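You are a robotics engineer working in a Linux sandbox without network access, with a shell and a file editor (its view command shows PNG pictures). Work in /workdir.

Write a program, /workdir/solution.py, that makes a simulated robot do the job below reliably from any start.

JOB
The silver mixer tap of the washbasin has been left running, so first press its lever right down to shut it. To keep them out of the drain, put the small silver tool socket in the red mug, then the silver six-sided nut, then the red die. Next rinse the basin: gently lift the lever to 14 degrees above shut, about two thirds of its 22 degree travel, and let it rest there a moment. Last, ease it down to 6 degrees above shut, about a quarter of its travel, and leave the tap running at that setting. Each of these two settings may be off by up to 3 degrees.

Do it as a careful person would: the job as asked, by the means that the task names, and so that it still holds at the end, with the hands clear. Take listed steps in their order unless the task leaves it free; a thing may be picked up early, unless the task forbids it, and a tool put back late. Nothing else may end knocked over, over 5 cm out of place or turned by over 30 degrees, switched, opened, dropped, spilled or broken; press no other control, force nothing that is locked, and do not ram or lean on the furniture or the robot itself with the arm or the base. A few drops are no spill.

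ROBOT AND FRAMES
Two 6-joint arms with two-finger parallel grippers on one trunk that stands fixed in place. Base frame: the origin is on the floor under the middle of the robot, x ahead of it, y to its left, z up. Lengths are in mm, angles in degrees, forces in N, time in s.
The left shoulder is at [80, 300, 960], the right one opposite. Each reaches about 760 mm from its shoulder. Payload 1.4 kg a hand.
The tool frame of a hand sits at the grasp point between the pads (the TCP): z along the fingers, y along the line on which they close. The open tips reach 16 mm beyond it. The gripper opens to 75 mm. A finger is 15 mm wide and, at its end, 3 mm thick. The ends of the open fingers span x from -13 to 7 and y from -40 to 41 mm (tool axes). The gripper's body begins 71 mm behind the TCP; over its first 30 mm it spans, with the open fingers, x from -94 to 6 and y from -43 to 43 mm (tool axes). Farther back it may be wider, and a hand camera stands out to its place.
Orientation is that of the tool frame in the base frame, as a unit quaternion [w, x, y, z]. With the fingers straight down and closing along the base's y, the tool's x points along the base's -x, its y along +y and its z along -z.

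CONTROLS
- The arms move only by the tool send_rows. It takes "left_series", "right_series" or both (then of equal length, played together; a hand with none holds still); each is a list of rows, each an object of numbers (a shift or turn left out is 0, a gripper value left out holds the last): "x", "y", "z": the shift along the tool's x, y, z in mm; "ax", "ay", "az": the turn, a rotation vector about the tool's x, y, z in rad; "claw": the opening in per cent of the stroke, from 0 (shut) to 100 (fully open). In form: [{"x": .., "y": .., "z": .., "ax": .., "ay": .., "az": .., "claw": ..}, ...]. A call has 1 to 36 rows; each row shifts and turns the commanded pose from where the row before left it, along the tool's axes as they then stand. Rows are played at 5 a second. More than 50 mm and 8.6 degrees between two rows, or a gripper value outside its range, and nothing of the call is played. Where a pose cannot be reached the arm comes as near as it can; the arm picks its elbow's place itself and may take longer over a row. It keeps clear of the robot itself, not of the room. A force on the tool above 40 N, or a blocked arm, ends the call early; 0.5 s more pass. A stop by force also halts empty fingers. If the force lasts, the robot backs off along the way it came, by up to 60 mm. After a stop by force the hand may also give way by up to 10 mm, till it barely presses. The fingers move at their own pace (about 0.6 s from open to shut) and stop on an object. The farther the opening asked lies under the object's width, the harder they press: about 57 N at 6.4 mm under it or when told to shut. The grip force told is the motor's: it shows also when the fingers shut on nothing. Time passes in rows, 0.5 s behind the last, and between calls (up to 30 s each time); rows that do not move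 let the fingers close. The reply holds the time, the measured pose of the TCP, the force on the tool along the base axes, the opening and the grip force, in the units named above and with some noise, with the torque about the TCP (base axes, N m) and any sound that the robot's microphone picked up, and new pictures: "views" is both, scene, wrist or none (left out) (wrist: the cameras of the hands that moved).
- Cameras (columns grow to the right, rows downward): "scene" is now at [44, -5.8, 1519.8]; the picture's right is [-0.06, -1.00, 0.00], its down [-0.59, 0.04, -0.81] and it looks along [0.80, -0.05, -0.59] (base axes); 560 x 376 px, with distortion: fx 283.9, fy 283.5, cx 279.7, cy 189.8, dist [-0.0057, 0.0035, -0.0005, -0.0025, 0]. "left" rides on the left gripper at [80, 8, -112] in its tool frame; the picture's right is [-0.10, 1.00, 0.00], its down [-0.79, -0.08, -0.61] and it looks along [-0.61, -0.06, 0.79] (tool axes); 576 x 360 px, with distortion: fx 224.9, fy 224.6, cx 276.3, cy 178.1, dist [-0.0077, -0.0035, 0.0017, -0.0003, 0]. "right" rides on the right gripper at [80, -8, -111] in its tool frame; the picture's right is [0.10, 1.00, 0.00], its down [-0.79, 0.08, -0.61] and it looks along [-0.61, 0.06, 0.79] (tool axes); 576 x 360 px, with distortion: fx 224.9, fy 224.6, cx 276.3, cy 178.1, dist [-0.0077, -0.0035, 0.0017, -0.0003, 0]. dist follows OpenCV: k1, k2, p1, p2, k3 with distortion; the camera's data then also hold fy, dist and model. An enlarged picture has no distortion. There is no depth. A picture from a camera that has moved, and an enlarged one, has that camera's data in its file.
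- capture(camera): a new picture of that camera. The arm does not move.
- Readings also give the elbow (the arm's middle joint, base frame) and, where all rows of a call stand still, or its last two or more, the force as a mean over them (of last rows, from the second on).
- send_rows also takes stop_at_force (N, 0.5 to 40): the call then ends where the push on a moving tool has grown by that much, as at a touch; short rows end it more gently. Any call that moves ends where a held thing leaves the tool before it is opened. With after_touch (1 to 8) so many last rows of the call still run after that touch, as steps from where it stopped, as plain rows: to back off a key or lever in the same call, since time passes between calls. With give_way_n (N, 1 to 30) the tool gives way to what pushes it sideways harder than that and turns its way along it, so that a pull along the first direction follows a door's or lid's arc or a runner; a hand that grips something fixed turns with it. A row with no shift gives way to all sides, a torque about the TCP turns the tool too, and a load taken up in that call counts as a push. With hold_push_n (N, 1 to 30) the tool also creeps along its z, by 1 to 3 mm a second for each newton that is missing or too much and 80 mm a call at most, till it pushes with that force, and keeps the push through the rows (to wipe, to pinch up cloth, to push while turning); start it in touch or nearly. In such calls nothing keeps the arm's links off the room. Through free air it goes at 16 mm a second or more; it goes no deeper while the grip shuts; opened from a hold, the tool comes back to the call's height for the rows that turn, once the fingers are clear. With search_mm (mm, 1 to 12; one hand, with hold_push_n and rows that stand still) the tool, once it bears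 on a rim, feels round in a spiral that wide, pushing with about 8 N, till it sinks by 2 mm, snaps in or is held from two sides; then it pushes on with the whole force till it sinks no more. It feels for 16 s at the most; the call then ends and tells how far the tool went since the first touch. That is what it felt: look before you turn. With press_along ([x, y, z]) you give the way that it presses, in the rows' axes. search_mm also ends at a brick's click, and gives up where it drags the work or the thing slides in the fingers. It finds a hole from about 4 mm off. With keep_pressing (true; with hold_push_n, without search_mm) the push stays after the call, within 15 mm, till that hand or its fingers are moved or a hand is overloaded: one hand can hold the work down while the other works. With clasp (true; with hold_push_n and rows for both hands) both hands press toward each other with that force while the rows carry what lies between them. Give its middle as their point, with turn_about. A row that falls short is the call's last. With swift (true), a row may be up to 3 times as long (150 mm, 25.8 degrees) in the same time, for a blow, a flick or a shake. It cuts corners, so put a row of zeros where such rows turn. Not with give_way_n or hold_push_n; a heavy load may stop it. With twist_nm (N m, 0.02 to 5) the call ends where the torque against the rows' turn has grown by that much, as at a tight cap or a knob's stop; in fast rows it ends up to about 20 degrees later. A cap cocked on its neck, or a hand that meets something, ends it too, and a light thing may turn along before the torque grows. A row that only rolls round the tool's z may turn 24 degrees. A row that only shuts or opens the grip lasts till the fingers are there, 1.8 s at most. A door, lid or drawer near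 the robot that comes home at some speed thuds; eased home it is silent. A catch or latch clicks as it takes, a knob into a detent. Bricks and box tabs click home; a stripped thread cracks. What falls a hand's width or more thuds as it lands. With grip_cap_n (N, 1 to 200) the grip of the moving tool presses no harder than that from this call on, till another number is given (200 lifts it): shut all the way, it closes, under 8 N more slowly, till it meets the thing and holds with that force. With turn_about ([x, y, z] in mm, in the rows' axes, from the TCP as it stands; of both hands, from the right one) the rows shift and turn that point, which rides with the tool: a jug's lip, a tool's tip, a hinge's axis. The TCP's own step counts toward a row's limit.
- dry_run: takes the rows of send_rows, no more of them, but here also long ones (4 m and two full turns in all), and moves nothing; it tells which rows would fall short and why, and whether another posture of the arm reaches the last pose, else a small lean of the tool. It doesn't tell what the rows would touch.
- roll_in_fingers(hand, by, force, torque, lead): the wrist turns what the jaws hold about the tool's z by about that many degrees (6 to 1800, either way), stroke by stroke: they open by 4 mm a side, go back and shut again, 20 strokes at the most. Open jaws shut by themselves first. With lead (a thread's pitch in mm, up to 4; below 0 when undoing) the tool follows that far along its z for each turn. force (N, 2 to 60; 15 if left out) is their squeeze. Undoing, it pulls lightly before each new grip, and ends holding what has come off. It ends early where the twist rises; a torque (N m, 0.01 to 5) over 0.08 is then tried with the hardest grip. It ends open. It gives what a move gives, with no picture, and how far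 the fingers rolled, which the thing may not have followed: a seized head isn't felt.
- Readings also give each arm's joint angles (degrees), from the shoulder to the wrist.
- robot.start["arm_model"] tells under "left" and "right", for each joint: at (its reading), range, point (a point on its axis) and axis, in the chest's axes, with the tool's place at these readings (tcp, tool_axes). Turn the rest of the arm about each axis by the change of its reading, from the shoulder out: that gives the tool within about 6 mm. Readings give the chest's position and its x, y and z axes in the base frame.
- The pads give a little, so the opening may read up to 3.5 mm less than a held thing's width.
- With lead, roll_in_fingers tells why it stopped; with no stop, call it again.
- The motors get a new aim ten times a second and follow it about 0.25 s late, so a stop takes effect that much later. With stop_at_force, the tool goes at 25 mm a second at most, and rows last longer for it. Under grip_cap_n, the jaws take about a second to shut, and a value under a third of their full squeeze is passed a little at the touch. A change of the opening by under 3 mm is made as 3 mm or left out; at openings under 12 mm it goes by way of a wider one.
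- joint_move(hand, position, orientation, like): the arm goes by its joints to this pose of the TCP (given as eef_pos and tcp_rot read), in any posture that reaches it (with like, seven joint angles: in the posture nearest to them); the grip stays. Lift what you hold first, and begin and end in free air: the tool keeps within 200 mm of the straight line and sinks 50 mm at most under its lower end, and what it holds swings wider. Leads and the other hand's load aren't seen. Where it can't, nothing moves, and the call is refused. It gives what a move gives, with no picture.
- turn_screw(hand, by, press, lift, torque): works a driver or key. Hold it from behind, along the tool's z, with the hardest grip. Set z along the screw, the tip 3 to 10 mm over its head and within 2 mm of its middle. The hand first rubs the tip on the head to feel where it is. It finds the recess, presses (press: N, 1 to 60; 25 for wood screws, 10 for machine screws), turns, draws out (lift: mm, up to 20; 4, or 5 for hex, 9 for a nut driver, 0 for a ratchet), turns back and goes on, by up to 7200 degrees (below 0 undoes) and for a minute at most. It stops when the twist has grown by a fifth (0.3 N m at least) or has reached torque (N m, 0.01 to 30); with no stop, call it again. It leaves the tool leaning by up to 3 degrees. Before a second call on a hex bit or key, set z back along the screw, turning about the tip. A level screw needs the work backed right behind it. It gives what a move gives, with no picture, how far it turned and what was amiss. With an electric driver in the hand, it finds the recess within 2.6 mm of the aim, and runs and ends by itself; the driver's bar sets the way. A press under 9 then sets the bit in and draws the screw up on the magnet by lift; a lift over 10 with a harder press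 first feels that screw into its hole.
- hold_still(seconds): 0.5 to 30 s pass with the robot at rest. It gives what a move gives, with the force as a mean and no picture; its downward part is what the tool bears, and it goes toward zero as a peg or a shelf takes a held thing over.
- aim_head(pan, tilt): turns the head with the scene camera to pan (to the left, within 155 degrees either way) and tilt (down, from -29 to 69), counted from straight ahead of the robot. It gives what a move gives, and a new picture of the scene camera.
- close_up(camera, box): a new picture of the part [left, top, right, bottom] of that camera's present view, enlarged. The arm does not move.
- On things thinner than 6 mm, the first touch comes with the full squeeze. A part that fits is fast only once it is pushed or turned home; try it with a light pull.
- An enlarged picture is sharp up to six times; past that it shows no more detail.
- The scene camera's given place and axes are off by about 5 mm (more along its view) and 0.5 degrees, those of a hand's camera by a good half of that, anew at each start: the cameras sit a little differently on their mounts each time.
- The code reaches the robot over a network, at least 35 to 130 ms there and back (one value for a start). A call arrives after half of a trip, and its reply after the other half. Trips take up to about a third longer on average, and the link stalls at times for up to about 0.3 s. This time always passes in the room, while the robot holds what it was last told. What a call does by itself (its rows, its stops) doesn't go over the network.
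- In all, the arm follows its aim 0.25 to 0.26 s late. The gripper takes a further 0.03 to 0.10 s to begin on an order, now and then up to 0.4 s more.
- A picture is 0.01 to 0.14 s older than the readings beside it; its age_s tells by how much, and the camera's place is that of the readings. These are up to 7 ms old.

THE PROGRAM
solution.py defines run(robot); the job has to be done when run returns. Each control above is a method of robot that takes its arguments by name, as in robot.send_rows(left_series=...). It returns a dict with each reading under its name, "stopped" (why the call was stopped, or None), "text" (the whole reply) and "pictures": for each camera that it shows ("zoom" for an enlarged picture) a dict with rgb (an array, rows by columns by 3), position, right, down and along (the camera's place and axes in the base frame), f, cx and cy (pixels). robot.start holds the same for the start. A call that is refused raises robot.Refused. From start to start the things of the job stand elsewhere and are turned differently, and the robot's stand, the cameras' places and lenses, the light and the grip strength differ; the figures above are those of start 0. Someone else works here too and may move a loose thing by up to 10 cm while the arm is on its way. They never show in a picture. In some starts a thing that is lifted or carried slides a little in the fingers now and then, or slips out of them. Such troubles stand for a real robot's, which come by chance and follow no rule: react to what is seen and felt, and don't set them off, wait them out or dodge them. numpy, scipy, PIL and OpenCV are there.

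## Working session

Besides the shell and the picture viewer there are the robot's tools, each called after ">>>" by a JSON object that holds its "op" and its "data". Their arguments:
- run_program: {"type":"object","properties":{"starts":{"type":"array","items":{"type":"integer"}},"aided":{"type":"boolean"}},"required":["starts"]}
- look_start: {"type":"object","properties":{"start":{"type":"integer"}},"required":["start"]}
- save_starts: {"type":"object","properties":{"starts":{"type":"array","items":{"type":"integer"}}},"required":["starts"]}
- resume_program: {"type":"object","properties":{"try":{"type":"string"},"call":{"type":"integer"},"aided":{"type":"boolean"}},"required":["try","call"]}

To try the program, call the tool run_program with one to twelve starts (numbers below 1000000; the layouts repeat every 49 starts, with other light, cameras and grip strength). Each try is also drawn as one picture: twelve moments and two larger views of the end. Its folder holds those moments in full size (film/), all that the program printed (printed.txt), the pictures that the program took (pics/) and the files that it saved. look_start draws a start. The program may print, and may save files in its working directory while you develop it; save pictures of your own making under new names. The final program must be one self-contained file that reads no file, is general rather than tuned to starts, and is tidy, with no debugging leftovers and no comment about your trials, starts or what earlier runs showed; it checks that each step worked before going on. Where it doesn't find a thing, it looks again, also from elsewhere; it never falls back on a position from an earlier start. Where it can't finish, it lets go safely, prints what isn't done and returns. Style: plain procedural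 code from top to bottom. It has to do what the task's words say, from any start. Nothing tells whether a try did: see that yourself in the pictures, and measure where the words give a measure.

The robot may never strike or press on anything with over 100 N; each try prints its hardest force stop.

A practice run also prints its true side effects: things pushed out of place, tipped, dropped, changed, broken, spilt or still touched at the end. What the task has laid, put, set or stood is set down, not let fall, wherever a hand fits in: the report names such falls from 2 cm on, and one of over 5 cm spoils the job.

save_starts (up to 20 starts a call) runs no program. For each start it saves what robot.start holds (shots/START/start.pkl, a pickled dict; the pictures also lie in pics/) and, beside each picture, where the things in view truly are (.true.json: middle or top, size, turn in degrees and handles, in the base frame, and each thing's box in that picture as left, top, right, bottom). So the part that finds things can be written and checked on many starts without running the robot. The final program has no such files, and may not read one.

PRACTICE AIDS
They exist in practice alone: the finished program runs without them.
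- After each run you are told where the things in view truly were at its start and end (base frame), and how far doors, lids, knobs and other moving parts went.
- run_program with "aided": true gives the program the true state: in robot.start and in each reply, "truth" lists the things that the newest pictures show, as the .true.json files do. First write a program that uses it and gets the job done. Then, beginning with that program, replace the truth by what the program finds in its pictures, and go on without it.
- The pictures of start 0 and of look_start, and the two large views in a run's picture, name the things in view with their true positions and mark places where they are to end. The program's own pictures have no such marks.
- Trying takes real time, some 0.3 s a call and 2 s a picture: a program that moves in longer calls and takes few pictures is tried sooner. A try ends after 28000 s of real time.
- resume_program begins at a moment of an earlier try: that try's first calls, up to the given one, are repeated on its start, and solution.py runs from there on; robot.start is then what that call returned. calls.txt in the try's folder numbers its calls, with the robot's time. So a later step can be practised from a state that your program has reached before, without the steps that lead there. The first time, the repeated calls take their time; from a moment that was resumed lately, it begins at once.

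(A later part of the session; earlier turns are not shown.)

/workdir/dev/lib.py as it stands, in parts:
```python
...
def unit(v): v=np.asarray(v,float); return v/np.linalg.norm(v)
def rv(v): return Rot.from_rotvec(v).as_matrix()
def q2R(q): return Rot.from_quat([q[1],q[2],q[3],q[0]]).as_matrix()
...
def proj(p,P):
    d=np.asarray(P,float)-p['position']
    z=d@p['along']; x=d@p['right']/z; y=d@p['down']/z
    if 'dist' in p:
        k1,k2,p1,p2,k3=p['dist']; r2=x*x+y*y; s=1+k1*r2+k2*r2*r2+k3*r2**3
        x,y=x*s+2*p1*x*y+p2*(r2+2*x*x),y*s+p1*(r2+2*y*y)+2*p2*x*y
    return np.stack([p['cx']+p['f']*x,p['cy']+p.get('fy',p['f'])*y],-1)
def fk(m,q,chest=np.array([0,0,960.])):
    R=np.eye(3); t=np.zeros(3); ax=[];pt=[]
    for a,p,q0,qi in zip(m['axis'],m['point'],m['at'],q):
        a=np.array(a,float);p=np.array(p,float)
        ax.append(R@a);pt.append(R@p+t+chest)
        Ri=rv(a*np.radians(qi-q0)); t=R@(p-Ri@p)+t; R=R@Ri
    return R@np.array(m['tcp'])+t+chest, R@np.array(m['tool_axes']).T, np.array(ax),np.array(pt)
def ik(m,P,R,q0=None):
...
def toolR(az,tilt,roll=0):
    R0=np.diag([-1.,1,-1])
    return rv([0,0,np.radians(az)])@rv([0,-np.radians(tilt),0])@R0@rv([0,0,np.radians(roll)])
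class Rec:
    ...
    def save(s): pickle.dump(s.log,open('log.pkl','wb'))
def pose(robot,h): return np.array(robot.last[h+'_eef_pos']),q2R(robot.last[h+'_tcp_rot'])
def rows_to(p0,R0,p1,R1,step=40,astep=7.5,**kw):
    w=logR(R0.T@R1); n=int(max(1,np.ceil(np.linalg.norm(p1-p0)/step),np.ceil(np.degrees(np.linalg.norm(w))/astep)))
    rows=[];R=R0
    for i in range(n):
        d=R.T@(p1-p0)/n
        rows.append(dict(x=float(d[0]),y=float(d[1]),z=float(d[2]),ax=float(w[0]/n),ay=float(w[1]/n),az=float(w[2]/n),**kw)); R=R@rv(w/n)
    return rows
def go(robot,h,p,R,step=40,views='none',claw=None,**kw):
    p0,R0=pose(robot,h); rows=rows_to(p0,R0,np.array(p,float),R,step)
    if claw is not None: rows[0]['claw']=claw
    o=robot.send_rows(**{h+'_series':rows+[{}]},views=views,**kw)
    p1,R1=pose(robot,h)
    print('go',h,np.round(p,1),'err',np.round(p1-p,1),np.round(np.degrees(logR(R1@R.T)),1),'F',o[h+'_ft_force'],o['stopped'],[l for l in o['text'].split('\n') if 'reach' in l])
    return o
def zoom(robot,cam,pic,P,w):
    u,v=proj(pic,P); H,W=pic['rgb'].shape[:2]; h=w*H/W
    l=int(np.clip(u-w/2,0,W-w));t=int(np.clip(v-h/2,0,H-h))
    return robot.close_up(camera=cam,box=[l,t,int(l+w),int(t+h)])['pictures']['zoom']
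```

View /workdir/dev/t.png

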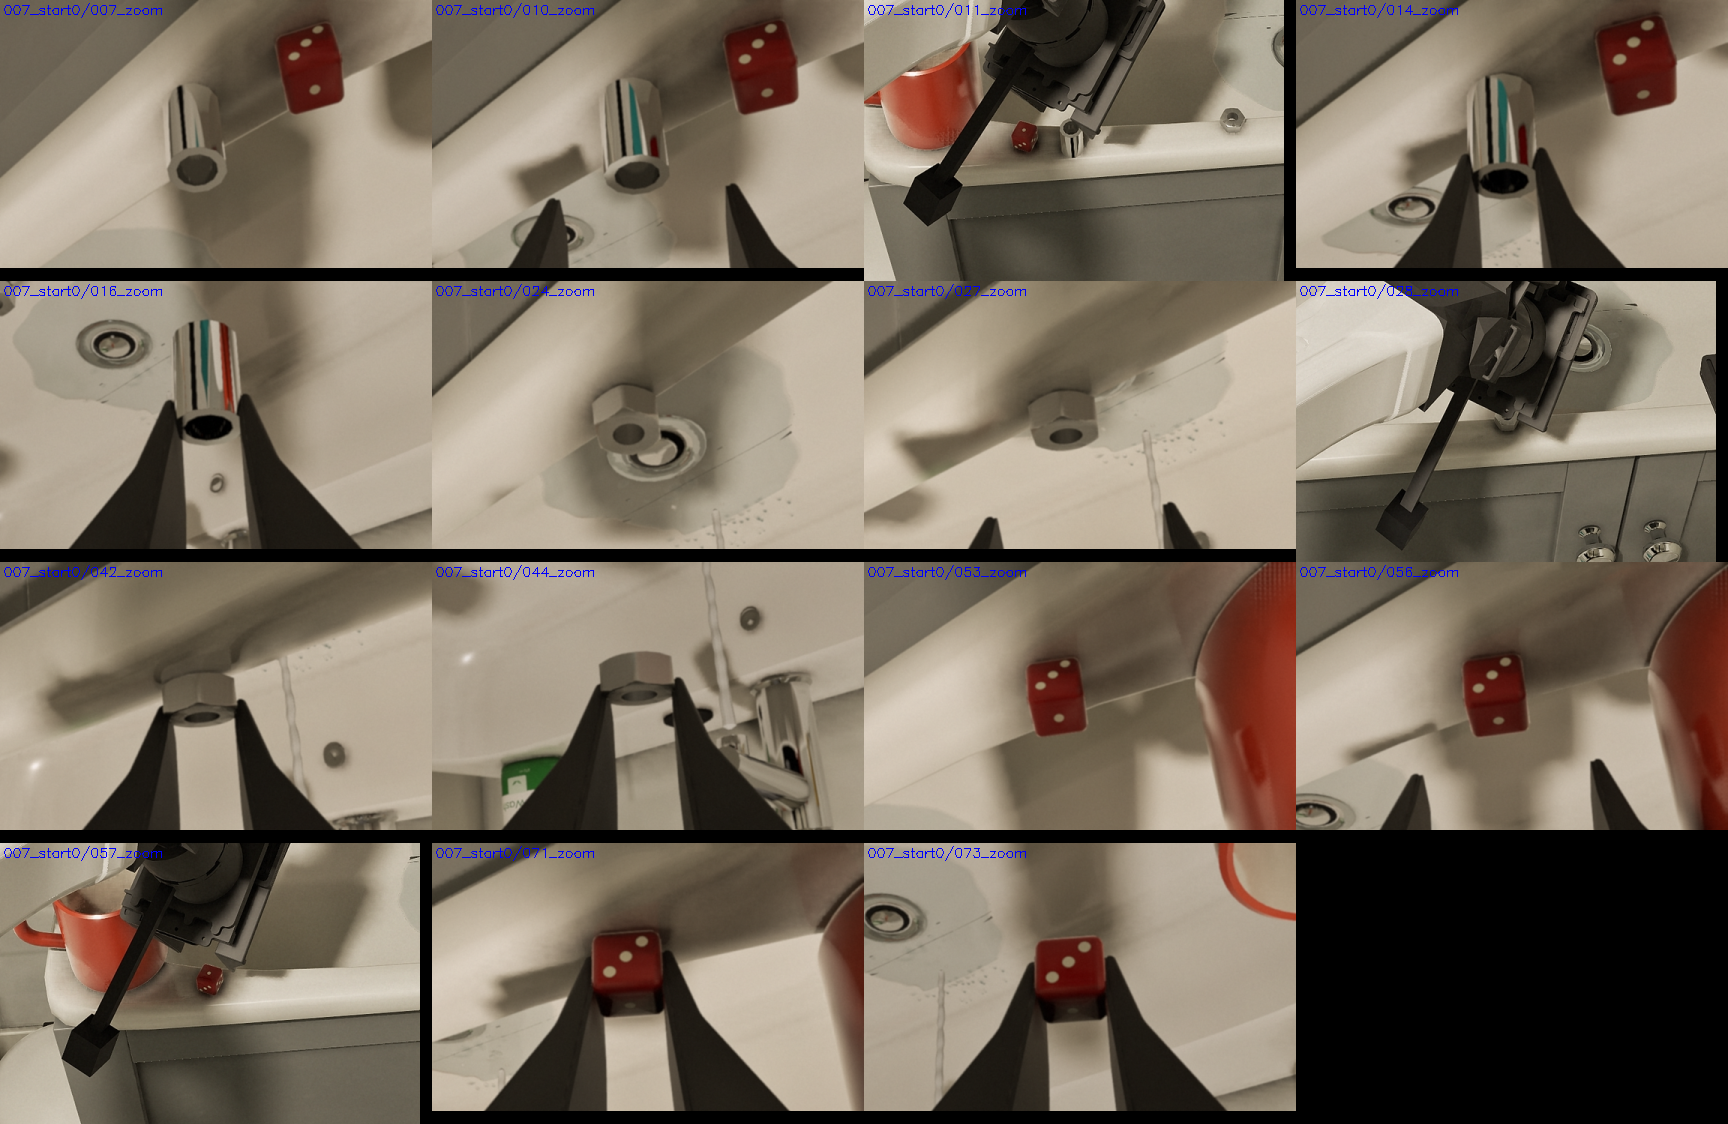

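```bash
cd /workdir; cat > dev/jan.py <<'E'
import sys; sys.path.insert(0,'dev')
from lib import *
np.set_printoptions(precision=2,suppress=True,linewidth=200,floatmode='fixed')
L=pickle.load(open(sys.argv[1]+'/log.pkl','rb')); h=sys.argv[2]
s=L[0][2]; m=s['arm_model'][h]
p=np.array([397.,300 if h=='left' else -300,885]); R=np.diag([-1.,1,-1])
p=np.array(s[h+'_eef_pos']);R=q2R(s[h+'_tcp_rot'])
qc=np.array(m['at']); I=[0,1,3,4,5,6]
for n,k,o in L[1:]:
    if n!='send_rows' or h+'_series' not in k: continue
    for r in k[h+'_series']:
        p=p+R@[r.get(a,0) for a in 'xyz']; R=R@rv([r.get(a,0) for a in ('ax','ay','az')])
    q0=qc; qc,e=ik(m,p,R,qc); qm=np.array(o[h+'_joint angles'])
    pf=fk(m,qm)[0]
    print(len(k[h+'_series']),'dq',(qc-q0)[I].round(1),'lag',(qc-qm)[I],'pos',np.round(o[h+'_eef_pos']-p,1),'fk',np.round(pf-o[h+'_eef_pos'],1))
    if 'reach' in o['text'] or o['stopped']: print(o['text']); break
E
python3 dev/jan.py runs/007_start0 left | cut -c1-330 | head -n 34; python3 dev/jan.py runs/007_start0 left | grep reach;  python3 dev/jan.py runs/005_start0 right | tail -n 11; python3 -c "
import pickle
L=pickle.load(open('runs/007_start0/log.pkl','rb'))
for n,k,o in L:
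    if o['stopped']: print(o['stopped'])
"
```

```text
5 dq [ -0.30 -29.60  10.70  -6.10   0.40   0.30] lag [ 0.12 -0.15 -0.19  0.04  0.21  0.31] pos [-0.40  0.60 -1.30] fk [-0.10 -0.30 -0.50]
7 dq [ 30.90  16.60 -18.50   1.90   2.60   5.60] lag [ 0.35  0.55 -0.63  0.52  0.25  0.37] pos [0.30 1.40 0.70] fk [0.10 0.60 0.10]
5 dq [  1.30  32.70 -43.00  10.70  -2.50  -5.40] lag [ 0.25  0.27  0.17  0.06 -0.05 -0.39] pos [1.90 1.10 3.20] fk [-0.20  0.30  0.20]
3 dq [  0.10  -2.90  14.70 -11.60  -0.10  -0.50] lag [ 0.22 -1.64  0.84 -0.39 -0.25 -0.53] pos [ 1.60  1.10 -9.50] fk [ 0.20  0.50 -0.40]
2 dq [-0.10 -1.80  0.60 -0.50 -0.30 -0.20] lag [ 0.13 -1.23  0.83 -0.34 -0.03 -0.28] pos [ 1.70 -0.00 -6.80] fk [-0.10  0.30  0.30]
2 dq [-0.10  0.40  7.80 -7.80  0.20  0.20] lag [ 0.08 -0.53 -0.28  0.47  0.07 -0.11] pos [ 0.20  0.40 -5.50] fk [ 0.20 -0.10 -0.10]
2 dq [-0.00  0.70 -1.10  0.70  0.10  0.20] lag [ 0.06  0.22 -0.96  0.59  0.17  0.10] pos [-1.60  1.20 -2.80] fk [ 0.30 -0.20  0.10]
2 dq [-0.00  1.30  3.00 -4.10  0.00  0.20] lag [ 0.02  0.89  0.39 -0.32  0.20  0.18] pos [ 1.30 -0.80  9.10] fk [-0.10 -0.30  0.40]
1 dq [0.00 0.00 0.00 0.00 0.00 0.00] lag [ 0.02  0.39 -0.01 -0.12  0.10  0.08] pos [ 0.20 -0.40  3.30] fk [-0.30  0.40 -0.10]
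4 dq [  0.00   9.70 -44.90  35.70   0.10   0.20] lag [ 0.13  2.17 -3.81  1.79  0.16  0.34] pos [-1.50  1.80  2.00] fk [ 0.10  0.20 -0.40]
5 dq [-14.60 -10.80  20.10  -9.40   0.30   0.40] lag [-0.31 -1.29  1.20 -0.97 -0.06  0.14] pos [-1.00 -2.90 -5.00] fk [ 0.30  0.60 -0.60]
2 dq [-0.60 -1.90  2.00 -1.30 -0.50 -0.20] lag [-0.44 -0.88  0.30 -0.60 -0.14 -0.10] pos [-2.10 -2.90 -6.70] fk [ 0.00 -0.20  0.20]
1 dq [0.00 0.00 0.00 0.00 0.00 0.00] lag [-0.44 -0.88  0.30 -0.60 -0.14 -0.10] pos [-2.10 -3.10 -6.70] fk [0.00 0.00 0.20]
2 dq [-0.00  1.00 -3.30  2.10  0.10 -0.30] lag [-0.35  0.11 -0.58  0.28 -0.25 -0.40] pos [-1.30 -2.60 -1.60] fk [ 0.10  0.30 -0.20]
8 dq [ 25.70  13.10  -9.70 -16.80   6.70   7.90] lag [ 0.14  1.56 -1.98  0.56  0.27  0.18] pos [-2.00  2.20  4.30] fk [0.30 0.50 0.10]
3 dq [  0.30  -2.00  14.20 -12.00   0.40   0.50] lag [ 0.19 -0.63 -0.24 -0.11  0.40  0.47] pos [-0.40  1.80 -8.80] fk [-0.00  0.20  0.60]
2 dq [ 0.10 -2.00  1.30 -0.40  0.20  0.20] lag [ 0.21 -0.87  0.37 -0.55  0.25  0.30] pos [-0.20  1.40 -7.10] fk [ 0.40  0.60 -0.50]
2 dq [-0.10 -0.00  8.30 -8.20 -0.20 -0.10] lag [ 0.15 -0.28 -0.62 -0.03  0.09  0.21] pos [-1.50  2.40 -7.10] fk [0.40 0.60 0.20]
2 dq [-0.10  0.20 -0.40  0.10 -0.20 -0.10] lag [ 0.09 -0.03 -1.06  0.10 -0.13  0.07] pos [-2.10  3.20 -7.40] fk [0.20 0.40 0.40]
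2 dq [-0.00  0.80  3.00 -3.90 -0.20 -0.10] lag [ 0.16  0.71 -0.38 -0.18  0.18  0.07] pos [-0.50  1.30  4.50] fk [ 0.40  0.60 -0.20]
3 dq [ 0.00  0.10  0.40 -0.50  0.00  0.00] lag [ 0.06  0.81 -1.00  0.34  0.18  0.07] pos [-1.30  1.40  1.70] fk [0.10 0.00 0.80]
3 dq [ 0.00  0.10  0.40 -0.50  0.00  0.00] lag [ 0.06  0.82 -0.63 -0.04  0.18  0.07] pos [-1.00  1.10  4.40] fk [-0.10  0.10 -0.20]
3 dq [ 0.00  0.10  0.40 -0.50  0.00  0.00] lag [ 0.06  0.94 -0.47  0.08  0.18  0.07] pos [-0.40 -0.00  7.20] fk [ 0.30  0.40 -0.60]
3 dq [ 0.00  0.10  0.40 -0.50  0.00  0.00] lag [ 0.07  1.06 -0.21 -0.19  0.18 -0.03] pos [-0.10 -0.50  9.20] fk [ 0.20  0.70 -0.30]
3 dq [ 0.00  0.10  0.30 -0.50  0.00  0.00] lag [ 0.07  1.08  0.03 -0.26  0.18 -0.02] pos [ 0.30 -0.50 10.50] fk [0.30 0.10 0.10]
3 dq [ 0.00  0.10  0.30 -0.50  0.00  0.00] lag [ 0.07  0.81  0.26 -0.32  0.18 -0.02] pos [ 0.70 -1.10  9.70] fk [ 0.30  0.40 -0.40]
3 dq [ 0.00  0.10  0.30 -0.50  0.00  0.00] lag [ 0.07  0.95 -0.11 -0.18  0.18 -0.02] pos [-0.00 -0.40  8.20] fk [0.40 0.30 0.30]
3 dq [ 0.00  0.10  0.30 -0.50  0.00  0.00] lag [ 0.07  0.79  0.11 -0.24  0.18 -0.02] pos [ 0.90 -0.40  8.70] fk [-0.20 -0.00 -0.50]
3 dq [ 0.00  0.10  0.30 -0.50  0.00  0.00] lag [ 0.07  0.93  0.01 -0.19  0.18  0.08] pos [ 1.00 -0.50  9.60] fk [-0.20  0.10 -0.40]
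1 dq [0.00 0.00 0.00 0.00 0.00 0.00] lag [ 0.07  0.73  0.01 -0.19  0.18  0.08] pos [ 0.70 -0.20  7.90] fk [-0.10  0.00 -0.80]
5 dq [  0.10  13.40 -56.40  44.20   0.40  -0.00] lag [  0.20   5.87 -16.21  10.16   0.26   0.15] pos [ -0.90   2.30 -22.10] fk [0.50 0.20 0.20]
time_s: 43.3
left_eef_pos: [510.7, -99.1, 970.0]
left_tcp_rot: [0.326, 0.261, 0.904, -0.093]
left hand out of reach, approached as far as the arm can: row 4 (row 4: the arm can't take that pose from this posture; short by 23.0 mm and 0.0 degrees)
1 dq [-0.20 -0.00  0.00 -0.00 -0.10 -0.20] lag [-0.40 -0.44 -0.11 -0.05 -0.40 -0.59] pos [-0.20  1.90 -3.10] fk [-0.20 -0.10 -0.20]
9 dq [  7.30  24.80  -2.00 -78.30  -0.60   0.00] lag [ 0.33  0.74 -0.07 -1.03 -0.17 -0.27] pos [-1.90 -3.70  2.70] fk [ 0.00 -0.40 -0.00]
2 dq [ 0.50  1.30 -0.10 -1.00  0.40 -0.40] lag [ 0.29  0.69 -0.18 -0.53  0.18 -0.44] pos [-1.50 -2.20  3.30] fk [-0.20 -0.20  0.20]
3 dq [ -0.00  17.60 -29.00  11.70   0.30  -0.10] lag [ 0.15  1.05 -0.46  0.38  0.40 -0.30] pos [-2.10 -1.20  9.80] fk [0.20 0.60 0.20]
2 dq [-0.10  0.50 -0.30  0.70  0.20  0.10] lag [ 0.18  0.84 -0.41  0.28  0.22 -0.23] pos [-1.40 -1.70  7.90] fk [-0.00  0.10 -0.30]
13 dq [-4.80  2.00  6.20 -8.20 -5.00 89.50] lag [-0.15  0.88  0.27 -0.45 -0.29  0.56] pos [-0.90  1.30 10.10] fk [ 0.10 -0.40  0.10]
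2 dq [-0.30  0.10  0.70 -1.00 -0.40  1.00] lag [-0.19  0.90  0.24 -0.42 -0.36  0.42] pos [-1.00  1.00 11.30] fk [ 0.20  0.20 -0.90]
14 dq [  4.80  -2.40  -6.00   8.50   4.80 -89.70] lag [ 0.22 -0.71 -0.74  0.27  0.45 -0.55] pos [ -0.50  -1.60 -13.20] fk [ 0.00  0.60 -0.10]
14 dq [  5.20   0.90   5.00  -7.90   5.50 -90.70] lag [ 0.17  0.23  0.32 -0.10 -0.07 -0.51] pos [ 0.10 -2.30  4.20] fk [0.20 0.10 0.30]
2 dq [-0.10  0.80  1.00 -0.20 -0.50  0.20] lag [ 0.09  0.85  0.31  0.04 -0.35 -0.26] pos [-0.60 -2.60 12.60] fk [ 0.00  0.30 -0.10]
14 dq [ -4.90 -29.30  36.70  -6.70  -5.10  89.60] lag [-0.13 -0.65  0.22 -0.19 -0.27  0.37] pos [ 0.90  0.50 -4.80] fk [ 0.30 -0.20 -0.30]
stopped in row 1 (left hand): the force on the tool changed by as much as was asked; the commanded pose now lies on the row's line, as far along as the tool got
```

```bash
cd /workdir; cat > dev/rect2.py <<'E'
import sys; sys.path.insert(0,'dev')
from lib import *
L=pickle.load(open('runs/005_start0/log.pkl','rb'))
Z=[o['pictures']['zoom'] for n,k,o in L if n=='close_up']
ims=[];S=4
piv=np.array([873,-200,985.]); F=unit([-1,-0.02,0])
for idx in (4,6,9):
    z=Z[idx]
    zz=np.arange(100,-90,-1/S); aa=np.arange(-40,110,1/S)
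    A,H=np.meshgrid(aa,zz)
    uv=proj(z,piv+A[...,None]*F+H[...,None]*[0,0,1]).astype(np.float32)
    im=cv2.remap(z['rgb'],uv[...,0],uv[...,1],cv2.INTER_CUBIC)
    for v in range(-110,110,10):
        x=int((v-aa[0])*S); y=int((zz[0]-v)*S)
        cv2.line(im,(x,0),(x,im.shape[0]),(0,0,255) if v else (255,0,0),1); cv2.line(im,(0,y),(im.shape[1],y),(0,0,255) if v else (255,0,0),1)
        cv2.putText(im,str(v),(x+2,12),0,0.4,(255,255,0),1);cv2.putText(im,str(v),(2,y-2),0,0.4,(255,255,0),1)
    ims.append(im)
cv2.imwrite('dev/t.png',np.hstack(ims)[...,::-1])
E
python3 dev/rect2.py
```

```text
(no output)
```

View /workdir/dev/t.png

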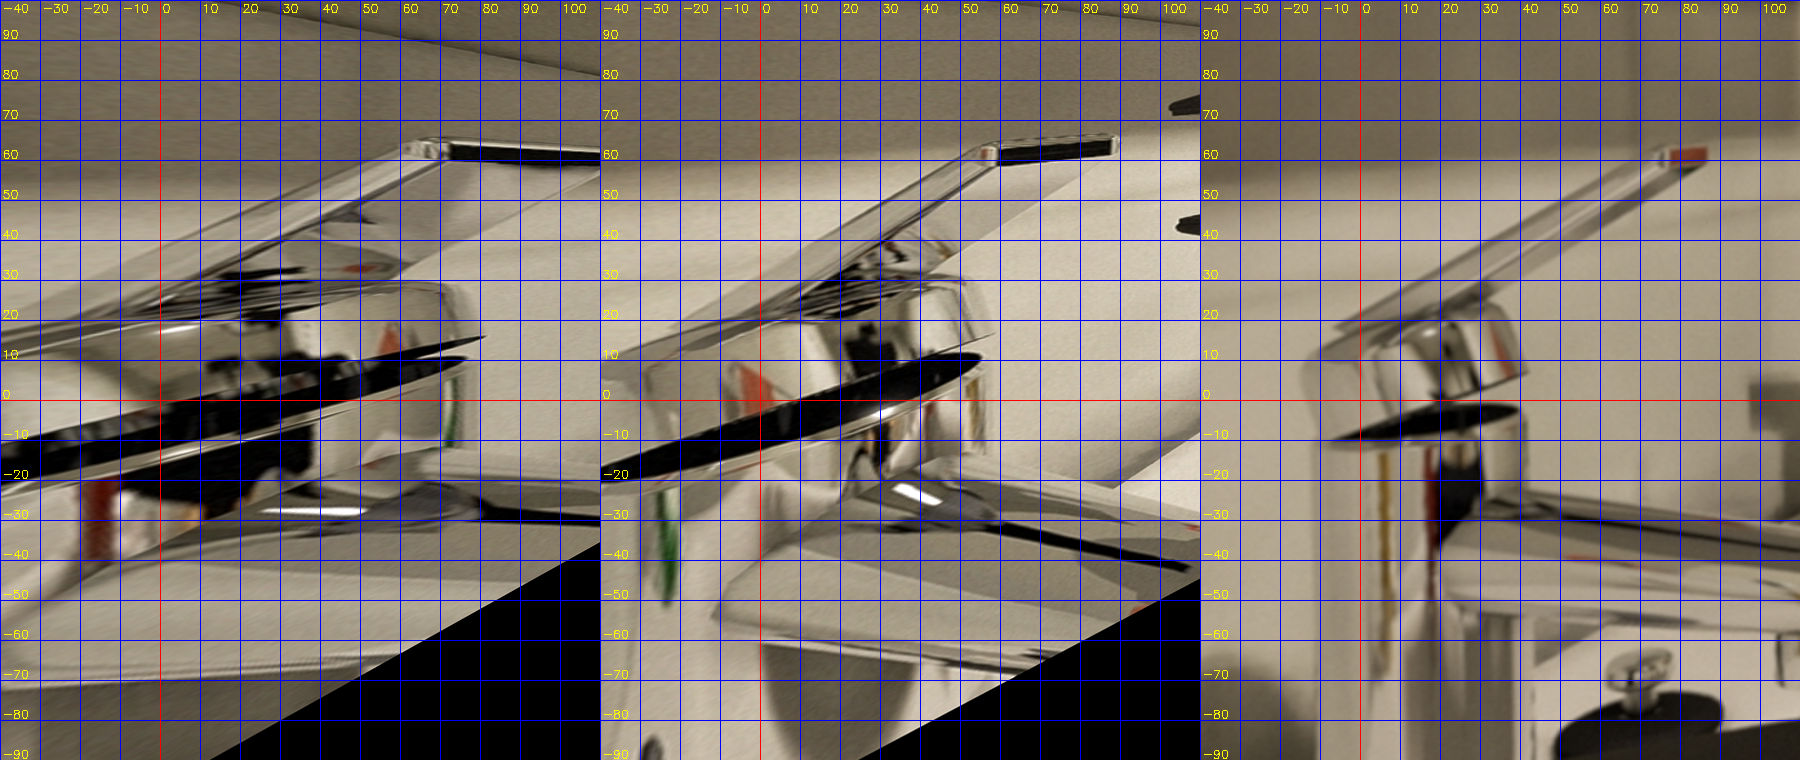

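```bash
cd /workdir; cat > dev/e4.py <<'E'
def run(robot):
    robot=Rec(robot)
    try: main(robot)
    finally: robot.save()
def main(robot):
    T={t['name']:t for t in robot.start['truth']}
    h='right'
    piv=np.array(T['tap lever']['pivot']); a=np.array(T['tap lever']['axis']); F=unit(np.cross([0,0,1],a))
    def tip(ang):
        e=np.radians(ang+19.7); return piv+91*(np.cos(e)*F+np.sin(e)*np.array([0,0,1]))
    def ang(o): 
        r=[t['now'] for t in o['truth'] if t['name']=='tap lever']; return r[0] if r else None
    p,R=pose(robot,h)
    go(robot,h,p+[0,0,110],toolR(0,20))
    az=np.degrees(np.arctan2(piv[1]+300,piv[0]-60))
    az=(az+np.degrees(np.arctan2(-F[1],-F[0])))/2
    R=toolR(az,85,90); G=np.array([-3,0,3.])
    go(robot,h,tip(20)-R@[0,0,150],toolR(az,85,0),claw=55)
    P=tip(20)-R@G-R@[0,0,50]
    go(robot,h,P,R); go(robot,h,P,R);o=go(robot,h,P,R,views='both')
    zoom(robot,h,o['pictures'][h],piv+[0,0,20]+30*F,200)
    zoom(robot,'scene',o['pictures']['scene'],piv+30*F,90)
    P=tip(20)-R@G
    go(robot,h,P,R,step=10);o=go(robot,h,P,R,views='both')
    S=np.array([80,-300,960.]); lat=unit(np.cross(P-S,[0,0,1]))
    pc,Rc=P.copy(),R.copy(); tot=0
    def swing(mm):
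        nonlocal pc,Rc,tot
        Q=rv(lat*mm/np.linalg.norm(P-S)); p1=S+Q@(pc-S); R1=Q@Rc
        o=robot.send_rows(right_series=rows_to(pc,Rc,p1,R1,step=5)+[{},{}],views='wrist'); pc,Rc=p1,R1; tot+=mm
        p,Rm=pose(robot,h); print(tot,'ang',ang(o),np.round(p+Rm@G-piv,1),o.get('right_mean force'),o['right_gripper_width'],o['right_joint angles'],o['stopped'],'REACH' if 'reach' in o['text'] else '',o.get('heard'))
        return o
    def look(o):
        zoom(robot,h,o['pictures'][h],piv+[0,0,20]+40*F,240)
        zoom(robot,'scene',robot.start['pictures']['scene'],piv+30*F,90)
    look(o); n=0
    for i in range(25):
        o=swing(-12)
        if i%3==2: look(o)
        if o['stopped']: break
        if ang(o) is not None and ang(o)<0.5:
            n+=1
            if n==3: break
    swing(-tot-25); look(o)
    for i in range(25):
        o=swing(10)
        if i%3==2: look(o)
        if o['stopped'] or ang(o)>13: break
    o=swing(-tot-10); look(o)
    go(robot,h,pose(robot,h)[0]-R@[0,0,60],R)
E
cat dev/lib.py dev/e4.py > solution.py
```

```text
(no output)
```

>>> {"op": "run_program", "data": {"starts": [0,10], "aided": true}}

```text
start 0: the program ran to its end; ended at 55 s after 49 calls; force stops 0; side effects: none; picture: runs/008_start0/film.png
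truly, at the start (base frame, mm): tap lever middle [859.0, -200.0, 1001.0], turned to 20.0 degrees (shut 0.0, open 22.0); socket middle [499.0, 25.0, 863.0], turned -17.0 degrees; mug middle [540.0, 151.0, 898.0], turned 91.0 degrees; nut middle [514.0, -100.0, 854.0], turned -92.0 degrees; dice middle [507.0, 61.0, 858.0], turned 157.0 degrees
truly, at the end (base frame, mm): tap lever middle [857.0, -200.0, 999.0], turned to 13.1 degrees (shut 0.0, open 22.0); socket middle [499.0, 25.0, 863.0], turned -17.0 degrees; mug middle [540.0, 151.0, 898.0], turned 91.0 degrees; nut middle [514.0, -100.0, 854.0], turned -92.0 degrees; dice middle [507.0, 61.0, 858.0], turned 157.0 degrees; plug middle [878.0, -300.0, 863.0], turned -89.0 degrees; toothbrush middle [876.0, 98.0, 948.0], turned -64.0 degrees; soap dispenser pump middle [883.0, -500.0, 1008.0], slid to -0.0 (shut 0.0, open 13.0); soap dispenser middle [880.0, -510.0, 918.0], turned -109.0 degrees; plastic cup middle [865.0, 120.0, 900.0], turned -89.0 degrees; toothbrush middle [856.0, 143.0, 948.0], turned 120.0 degrees
truly, parts that move: tap lever turns from 0 (shut) to 22 (open) degrees: 20 at the start, -0 to 22 on the way, 13.1 at the end; soap dispenser pump slides from 0 (shut) to 13 (open) mm: -0 at the start, -0 to -0 on the way, -0 at the end
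 -198.6 1043.4] err [ 0.4  0.  -0.6] [ 0.2  0.3 -0.1] F [-10.1, -0.9, -1.0] None []
-12 ang 20.0 [-68.1  -1.5  47.3] [-9.63, -0.27, 0.46] 40.8 [4.5, 63.6, 0.0, 44.5, -12.0, 90.5, 90.3] None  None
-24 ang 20.0 [-66.4  -1.3  44.1] [-10.85, -0.94, 1.0] 40.8 [4.5, 64.5, 0.0, 43.7, -12.2, 90.5, 90.2] None  None
-36 ang 19.8 [-65.6  -1.   43.2] [-7.28, -0.36, 2.48] 41.2 [4.5, 64.9, 0.0, 43.7, -13.2, 90.5, 90.2] None  None
-48 ang 15.4 [-64.1  -1.3  36.1] [-10.45, -0.51, 1.69] 41.2 [4.5, 65.8, 0.0, 43.4, -13.6, 90.4, 90.3] None  None
-60 ang 7.1 [-63.1  -1.   22.4] [-4.47, -0.18, 2.51] 41.2 [4.5, 66.9, 0.0, 43.4, -13.8, 90.3, 90.3] None  None
-72 ang 1.1 [-62.4  -1.2  12.6] [-9.08, -0.29, 2.05] 41.2 [4.5, 67.7, 0.0, 43.2, -13.6, 90.3, 90.2] None  None
-84 ang -0.0 [-61.6  -0.9  11.1] [1.57, 0.51, 3.33] 41.2 [4.5, 68.1, 0.0, 43.4, -14.9, 90.3, 90.2] None  None
-96 ang -0.0 [-60.7  -0.7  10.5] [-10.56, -0.66, 4.15] 41.2 [4.5, 68.6, 0.0, 43.3, -15.9, 90.3, 90.2] None  None
-108 ang -0.0 [-59.5  -1.    9.6] [-2.35, 0.12, 4.98] 41.2 [4.5, 69.2, 0.0, 42.9, -16.8, 90.3, 90.3] None  None
-25 ang -0.0 [-63.8  -1.   14.5] [1.67, 0.57, -1.7] 41.2 [4.5, 67.1, 0.0, 43.1, -11.9, 90.3, 90.4] None  None
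-15 ang -0.0 [-64.6  -1.1  21.5] [5.31, 0.53, -1.86] 40.8 [4.5, 66.4, 0.0, 43.2, -11.5, 90.3, 90.4] None  None
-5 ang -0.0 [-65.6  -1.6  31.5] [2.56, 0.4, -1.93] 40.8 [4.4, 65.5, 0.0, 43.2, -11.1, 90.2, 90.4] None  None
5 ang -0.0 [-66.5  -1.9  42.6] [1.79, 0.05, -1.95] 40.8 [4.5, 64.4, 0.0, 43.6, -11.6, 90.5, 90.4] None  None
15 ang 0.0 [-67.2  -1.8  47.9] [8.33, 0.77, -1.66] 40.8 [4.5, 63.9, 0.0, 43.7, -11.3, 90.5, 90.4] None  None
25 ang 0.0 [-67.7  -1.9  48.6] [6.07, 0.72, -2.53] 41.2 [4.5, 63.7, 0.0, 43.7, -11.0, 90.5, 90.5] None  None
35 ang 0.1 [-68.8  -2.2  49.4] [7.86, 0.73, -3.45] 41.2 [4.5, 63.3, 0.0, 43.7, -10.0, 90.5, 90.4] None  None
45 ang 0.9 [-69.6  -2.5  51.1] [10.59, 1.05, -3.4] 41.2 [4.4, 62.9, 0.0, 43.7, -9.1, 90.4, 90.3] None  None
55 ang 4.3 [-71.1  -2.7  55.1] [4.14, 0.64, -3.76] 41.2 [4.4, 62.3, 0.0, 44.0, -8.8, 90.4, 90.3] None  None
65 ang 10.5 [-72.5  -2.8  63.1] [3.88, 1.14, -3.89] 41.2 [4.4, 61.5, 0.0, 44.0, -8.4, 90.4, 90.3] None  None
75 ang 19.5 [-73.7  -3.1  76. ] [6.73, 1.11, -3.08] 41.2 [4.4, 60.7, 0.0, 43.6, -8.1, 90.4, 90.3] None  None
-10 ang 22.0 [-67.1  -2.5  48.8] [-11.04, -0.87, 0.18] 40.8 [4.4, 64.0, 0.0, 43.6, -11.7, 90.4, 90.2] None  None
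go right [ 743.1 -204.  1039.3] err [  3.7   1.4 -15.7] [0.  1.8 0. ] F [7.7, 1.3, -1.0] None []

start 10: the program ran to its end; ended at 47 s after 45 calls; force stops 0; side effects: none; picture: runs/008_start10/film.png
truly, at the start (base frame, mm): tap lever middle [865.0, -157.0, 1001.0], turned to 20.0 degrees (shut 0.0, open 22.0); socket middle [515.0, 39.0, 863.0], turned 35.0 degrees; mug middle [541.0, 190.0, 898.0], turned 92.0 degrees; nut middle [501.0, -35.0, 854.0], turned -100.0 degrees; dice middle [520.0, 110.0, 858.0], turned -179.0 degrees; right vanity unit door middle [527.0, -366.0, 461.0], turned to 0.0 degrees (shut 0.0, open 108.0)
truly, at the end (base frame, mm): tap lever middle [863.0, -157.0, 998.0], turned to 9.4 degrees (shut 0.0, open 22.0); socket middle [515.0, 39.0, 863.0], turned 35.0 degrees; mug middle [541.0, 190.0, 898.0], turned 92.0 degrees; nut middle [501.0, -35.0, 854.0], turned -100.0 degrees; dice middle [520.0, 110.0, 858.0], turned -179.0 degrees; plug middle [886.0, -257.0, 863.0], turned -88.0 degrees; soap dispenser pump middle [893.0, -457.0, 1008.0], slid to -0.0 (shut 0.0, open 13.0); toothbrush middle [878.0, 141.0, 948.0], turned -64.0 degrees; soap dispenser middle [890.0, -467.0, 918.0], turned -108.0 degrees; plastic cup middle [867.0, 163.0, 900.0], turned -88.0 degrees; toothbrush middle [857.0, 186.0, 948.0], turned 120.0 degrees
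truly, parts that move: tap lever turns from 0 (shut) to 22 (open) degrees: 20 at the start, -0 to 20 on the way, 9.4 at the end; right vanity unit door turns from 0 (shut) to 108 (open) degrees: 0 at the start, 0 to 0 on the way, 0 at the end; soap dispenser pump slides from 0 (shut) to 13 (open) mm: -0 at the start, -0 to -0 on the way, -0 at the end
9, -0.1, 1.3] None []
go right [ 756.2 -162.4 1047.7] err [ 0.7 -0.1 -5.5] [-0.   0.6  0. ] F [1.7, 0.7, 0.8] None []
go right [ 805.8 -157.1 1043.4] err [-2.  -0.7  1.7] [ 0.  -0.2 -0.1] F [-10.0, -1.2, -0.3] None []
go right [ 805.8 -157.1 1043.4] err [ 0.3 -0.3 -0.4] [-0.  -0.2 -0.1] F [-9.1, -1.0, -0.4] None []
-12 ang 20.0 [-68.8  -3.1  49.8] [-10.19, -1.15, 0.7] 41.0 [7.9, 69.1, 0.0, 33.7, -7.2, 91.9, 90.1] None  None
-24 ang 19.4 [-67.4  -2.5  40.4] [-7.66, -0.96, 0.96] 41.0 [7.9, 70.3, 0.0, 32.8, -6.8, 92.0, 90.1] None  None
-36 ang 19.3 [-66.2  -2.7  39.5] [-10.95, -1.22, 1.48] 41.0 [7.9, 70.7, 0.0, 32.6, -7.6, 91.9, 90.1] None  None
-48 ang 16.6 [-64.9  -2.6  35.1] [-10.26, -1.24, 1.58] 41.0 [7.9, 71.6, 0.0, 32.1, -8.1, 91.9, 90.3] None  None
-60 ang 9.4 [-64.6  -2.1  23.6] [-6.1, -0.03, 2.22] 41.0 [7.9, 72.4, 0.0, 32.3, -8.2, 91.9, 90.3] None  None
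-72 ang -0.0 [-63.6  -2.2   8.8] [-8.93, -1.04, 2.7] 41.0 [7.9, 73.5, 0.0, 32.3, -8.1, 91.8, 90.3] None  None
-84 ang -0.0 [-63.2  -2.1   8.1] [-6.22, -0.35, 3.53] 41.2 [7.9, 73.7, 0.0, 32.7, -9.5, 91.8, 90.2] None  None
-96 ang -0.0 [-60.8  -1.6   7.4] [-11.6, -1.17, 3.71] 41.3 [7.9, 75.0, 0.0, 30.8, -9.6, 91.8, 90.2] None  None
-25 ang -0.0 [-64.6  -2.4  13.1] [6.59, 1.47, -1.92] 41.0 [7.9, 72.9, 0.0, 31.9, -6.5, 91.8, 90.1] None  None
-15 ang -0.0 [-66.6  -2.6  24.3] [8.73, 1.83, -0.47] 41.0 [7.9, 71.4, 0.0, 32.7, -6.2, 91.8, 90.0] None  None
-5 ang -0.0 [-66.7  -3.   31.4] [-1.0, 0.34, -2.35] 41.0 [7.9, 71.0, 0.0, 32.3, -6.0, 91.7, 90.0] None  None
5 ang -0.0 [-67.3  -2.8  40.8] [-2.75, -0.04, -2.47] 41.0 [7.9, 70.6, 0.0, 31.6, -5.6, 91.8, 90.0] None  None
15 ang 0.0 [-68.   -3.3  44.7] [7.3, 1.42, -1.73] 41.0 [7.9, 69.9, 0.0, 32.2, -5.6, 91.8, 90.0] None  None
25 ang 0.0 [-69.   -3.4  45.5] [2.62, 0.62, -3.4] 41.0 [7.9, 69.7, 0.0, 32.0, -4.4, 91.8, 90.0] None  None
35 ang 0.5 [-69.7  -3.6  46.5] [6.62, 1.58, -3.05] 41.0 [7.8, 69.2, 0.0, 32.4, -4.1, 91.7, 89.8] None  None
45 ang 1.7 [-70.9  -3.8  48.9] [-4.17, 0.11, -4.32] 41.0 [7.8, 68.8, 0.0, 32.2, -3.2, 91.7, 89.6] None  None
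55 ang 6.5 [-71.9  -3.7  55.1] [6.2, 1.19, -3.51] 41.0 [7.8, 68.3, 0.0, 32.1, -2.8, 91.7, 89.6] None  None
65 ang 14.6 [-73.2  -4.3  66.7] [3.09, 0.87, -3.88] 41.0 [7.8, 67.3, 0.0, 32.2, -2.6, 91.7, 89.6] None  None
-10 ang 16.3 [-67.8  -3.4  49.4] [-2.87, 0.05, 0.97] 41.0 [7.8, 70.1, 0.0, 31.4, -5.5, 91.6, 90.0] None  None
go right [ 748.5 -164.  1039.9] err [  3.1  -1.8 -15.5] [-0.3  1.2 -0.2] F [8.0, 0.1, -0.8] None []
```

```bash
cd /workdir; python3 - <<'E'
s=open('dev/e4.py').read()
i=s.index("    look(o); n=0")
s=s[:i]+'''    def fine(mm,n,wait):
        nonlocal pc,Rc,tot
        for i in range(n):
            Q=rv(lat*mm/np.linalg.norm(P-S)); p1=S+Q@(pc-S); R1=Q@Rc
            o=robot.send_rows(right_series=rows_to(pc,Rc,p1,R1,step=50)); pc,Rc=p1,R1; tot+=mm
            out=f'{tot:5.0f} '
            for k in range(wait+1):
                if k: o=robot.hold_still(seconds=0.5)
                p,Rm=pose(robot,h); e=np.array(o['right_elbow'])-S
                out+=f"| {(p+Rm@G-piv)[2]:.1f} a{ang(o)} j2 {np.degrees(np.arctan2(np.hypot(*e[:2]),e[2])):.2f} "
            print(out,o['right_joint angles'][3:5])
            if mm<0 and tot<-60 and ang(o)<0.1: break
            if mm>0 and ang(o)>16: break
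    fine(-2,50,2)
    swing(-tot)
    fine(2,50,2)
    swing(-tot)
    go(robot,h,pose(robot,h)[0]-R@[0,0,60],R)
'''
open('dev/e5.py','w').write(s)
E
cat dev/lib.py dev/e5.py > solution.py
```

```text
(no output)
```

>>> {"op": "run_program", "data": {"starts": [0], "aided": true}}

```text
start 0: the program ran to its end; ended at 241 s after 222 calls; force stops 0; side effects: none; picture: runs/009_start0/film.png
truly, at the start (base frame, mm): tap lever middle [859.0, -200.0, 1001.0], turned to 20.0 degrees (shut 0.0, open 22.0); socket middle [499.0, 25.0, 863.0], turned -17.0 degrees; mug middle [540.0, 151.0, 898.0], turned 91.0 degrees; nut middle [514.0, -100.0, 854.0], turned -92.0 degrees; dice middle [507.0, 61.0, 858.0], turned 157.0 degrees
truly, at the end (base frame, mm): tap lever middle [858.0, -200.0, 1000.0], turned to 14.0 degrees (shut 0.0, open 22.0); socket middle [499.0, 25.0, 863.0], turned -17.0 degrees; mug middle [540.0, 151.0, 898.0], turned 91.0 degrees; nut middle [514.0, -100.0, 854.0], turned -92.0 degrees; dice middle [507.0, 61.0, 858.0], turned 157.0 degrees; plug middle [878.0, -300.0, 863.0], turned -89.0 degrees; soap dispenser pump middle [883.0, -500.0, 1008.0], slid to -0.0 (shut 0.0, open 13.0); toothbrush middle [876.0, 98.0, 948.0], turned -64.0 degrees; soap dispenser middle [880.0, -510.0, 918.0], turned -109.0 degrees; plastic cup middle [865.0, 120.0, 900.0], turned -89.0 degrees; toothbrush middle [856.0, 143.0, 948.0], turned 120.0 degrees
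truly, parts that move: tap lever turns from 0 (shut) to 22 (open) degrees: 20 at the start, -0 to 20 on the way, 14 at the end; soap dispenser pump slides from 0 (shut) to 13 (open) mm: -0 at the start, -0 to -0 on the way, -0 at the end
63.73  [44.3, -11.8]
   16 | 48.3 a0.0 j2 63.73 | 48.0 a0.0 j2 63.73 | 48.0 a0.0 j2 63.73  [44.3, -11.7]
   18 | 48.2 a0.0 j2 63.52 | 48.1 a0.0 j2 63.52 | 48.1 a0.0 j2 63.52  [44.3, -11.5]
   20 | 47.9 a0.0 j2 63.52 | 48.1 a0.0 j2 63.52 | 48.1 a0.0 j2 63.52  [44.5, -11.8]
   22 | 48.6 a0.0 j2 63.46 | 48.5 a0.0 j2 63.46 | 48.5 a0.0 j2 63.46  [44.5, -11.6]
   24 | 48.4 a0.0 j2 63.46 | 48.5 a0.0 j2 63.23 | 48.5 a0.0 j2 63.23  [44.5, -11.4]
   26 | 48.7 a0.0 j2 63.23 | 48.7 a0.0 j2 63.23 | 48.7 a0.0 j2 63.23  [44.5, -11.3]
   28 | 49.0 a0.0 j2 63.23 | 48.9 a0.1 j2 63.23 | 48.9 a0.1 j2 63.23  [44.7, -11.2]
   30 | 48.8 a0.1 j2 63.23 | 48.9 a0.1 j2 63.23 | 48.9 a0.1 j2 63.23  [44.7, -11.3]
   32 | 48.9 a0.1 j2 63.23 | 48.9 a0.1 j2 63.23 | 48.9 a0.1 j2 63.23  [44.6, -11.1]
   34 | 49.2 a0.1 j2 63.23 | 49.1 a0.1 j2 63.23 | 49.1 a0.1 j2 63.23  [44.5, -10.9]
   36 | 49.5 a0.2 j2 62.93 | 49.4 a0.2 j2 62.93 | 49.4 a0.2 j2 62.93  [44.6, -10.7]
   38 | 49.7 a0.2 j2 62.74 | 49.6 a0.2 j2 62.74 | 49.6 a0.2 j2 62.74  [44.6, -10.2]
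   40 | 49.9 a0.2 j2 62.74 | 49.8 a0.2 j2 62.74 | 49.8 a0.3 j2 62.74  [44.4, -9.8]
   42 | 50.3 a0.4 j2 62.74 | 50.2 a0.4 j2 62.74 | 50.2 a0.4 j2 62.74  [44.4, -9.8]
   44 | 50.9 a0.8 j2 62.57 | 50.8 a0.8 j2 62.57 | 50.8 a0.8 j2 62.57  [44.6, -9.8]
   46 | 51.5 a1.2 j2 62.40 | 51.4 a1.2 j2 62.40 | 51.4 a1.2 j2 62.40  [44.6, -9.7]
   48 | 53.5 a2.7 j2 61.94 | 53.3 a2.7 j2 61.94 | 53.3 a2.8 j2 61.94  [45.0, -9.6]
   50 | 53.6 a2.9 j2 61.94 | 53.5 a2.9 j2 61.94 | 53.5 a2.9 j2 61.94  [45.0, -9.7]
   52 | 53.9 a3.2 j2 61.97 | 53.9 a3.2 j2 61.97 | 53.9 a3.2 j2 61.97  [45.0, -9.7]
   54 | 55.1 a3.5 j2 61.81 | 54.6 a3.6 j2 61.94 | 54.6 a3.6 j2 61.94  [45.0, -9.5]
   56 | 54.9 a3.8 j2 61.77 | 55.0 a3.8 j2 61.77 | 55.0 a3.8 j2 61.77  [44.9, -9.3]
   58 | 59.5 a7.8 j2 61.46 | 59.4 a7.8 j2 61.46 | 59.5 a7.8 j2 61.46  [44.9, -9.2]
   60 | 62.5 a10.1 j2 61.26 | 62.5 a10.1 j2 61.26 | 62.6 a10.1 j2 61.26  [44.9, -9.2]
   62 | 62.5 a10.1 j2 61.26 | 62.5 a10.2 j2 61.26 | 62.6 a10.2 j2 61.26  [44.9, -9.2]
   64 | 66.2 a12.9 j2 60.96 | 66.2 a12.9 j2 60.96 | 66.2 a12.9 j2 60.96  [44.9, -9.3]
   66 | 68.5 a14.2 j2 60.84 | 68.2 a14.3 j2 60.84 | 68.3 a14.3 j2 60.84  [44.9, -9.2]
   68 | 71.4 a16.9 j2 60.49 | 71.9 a16.9 j2 60.49 | 71.9 a17.0 j2 60.49  [44.7, -9.0]
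0 ang 18.4 [-68.8  -2.6  56. ] [-12.64, -0.38, -0.59] 40.8 [4.4, 63.0, 0.0, 44.3, -11.6, 90.3, 90.1] None  None
go right [ 741.4 -204.1 1046.5] err [  3.6   0.3 -13.5] [-0.1  1.   0.1] F [6.8, 1.0, 0.4] None []
```

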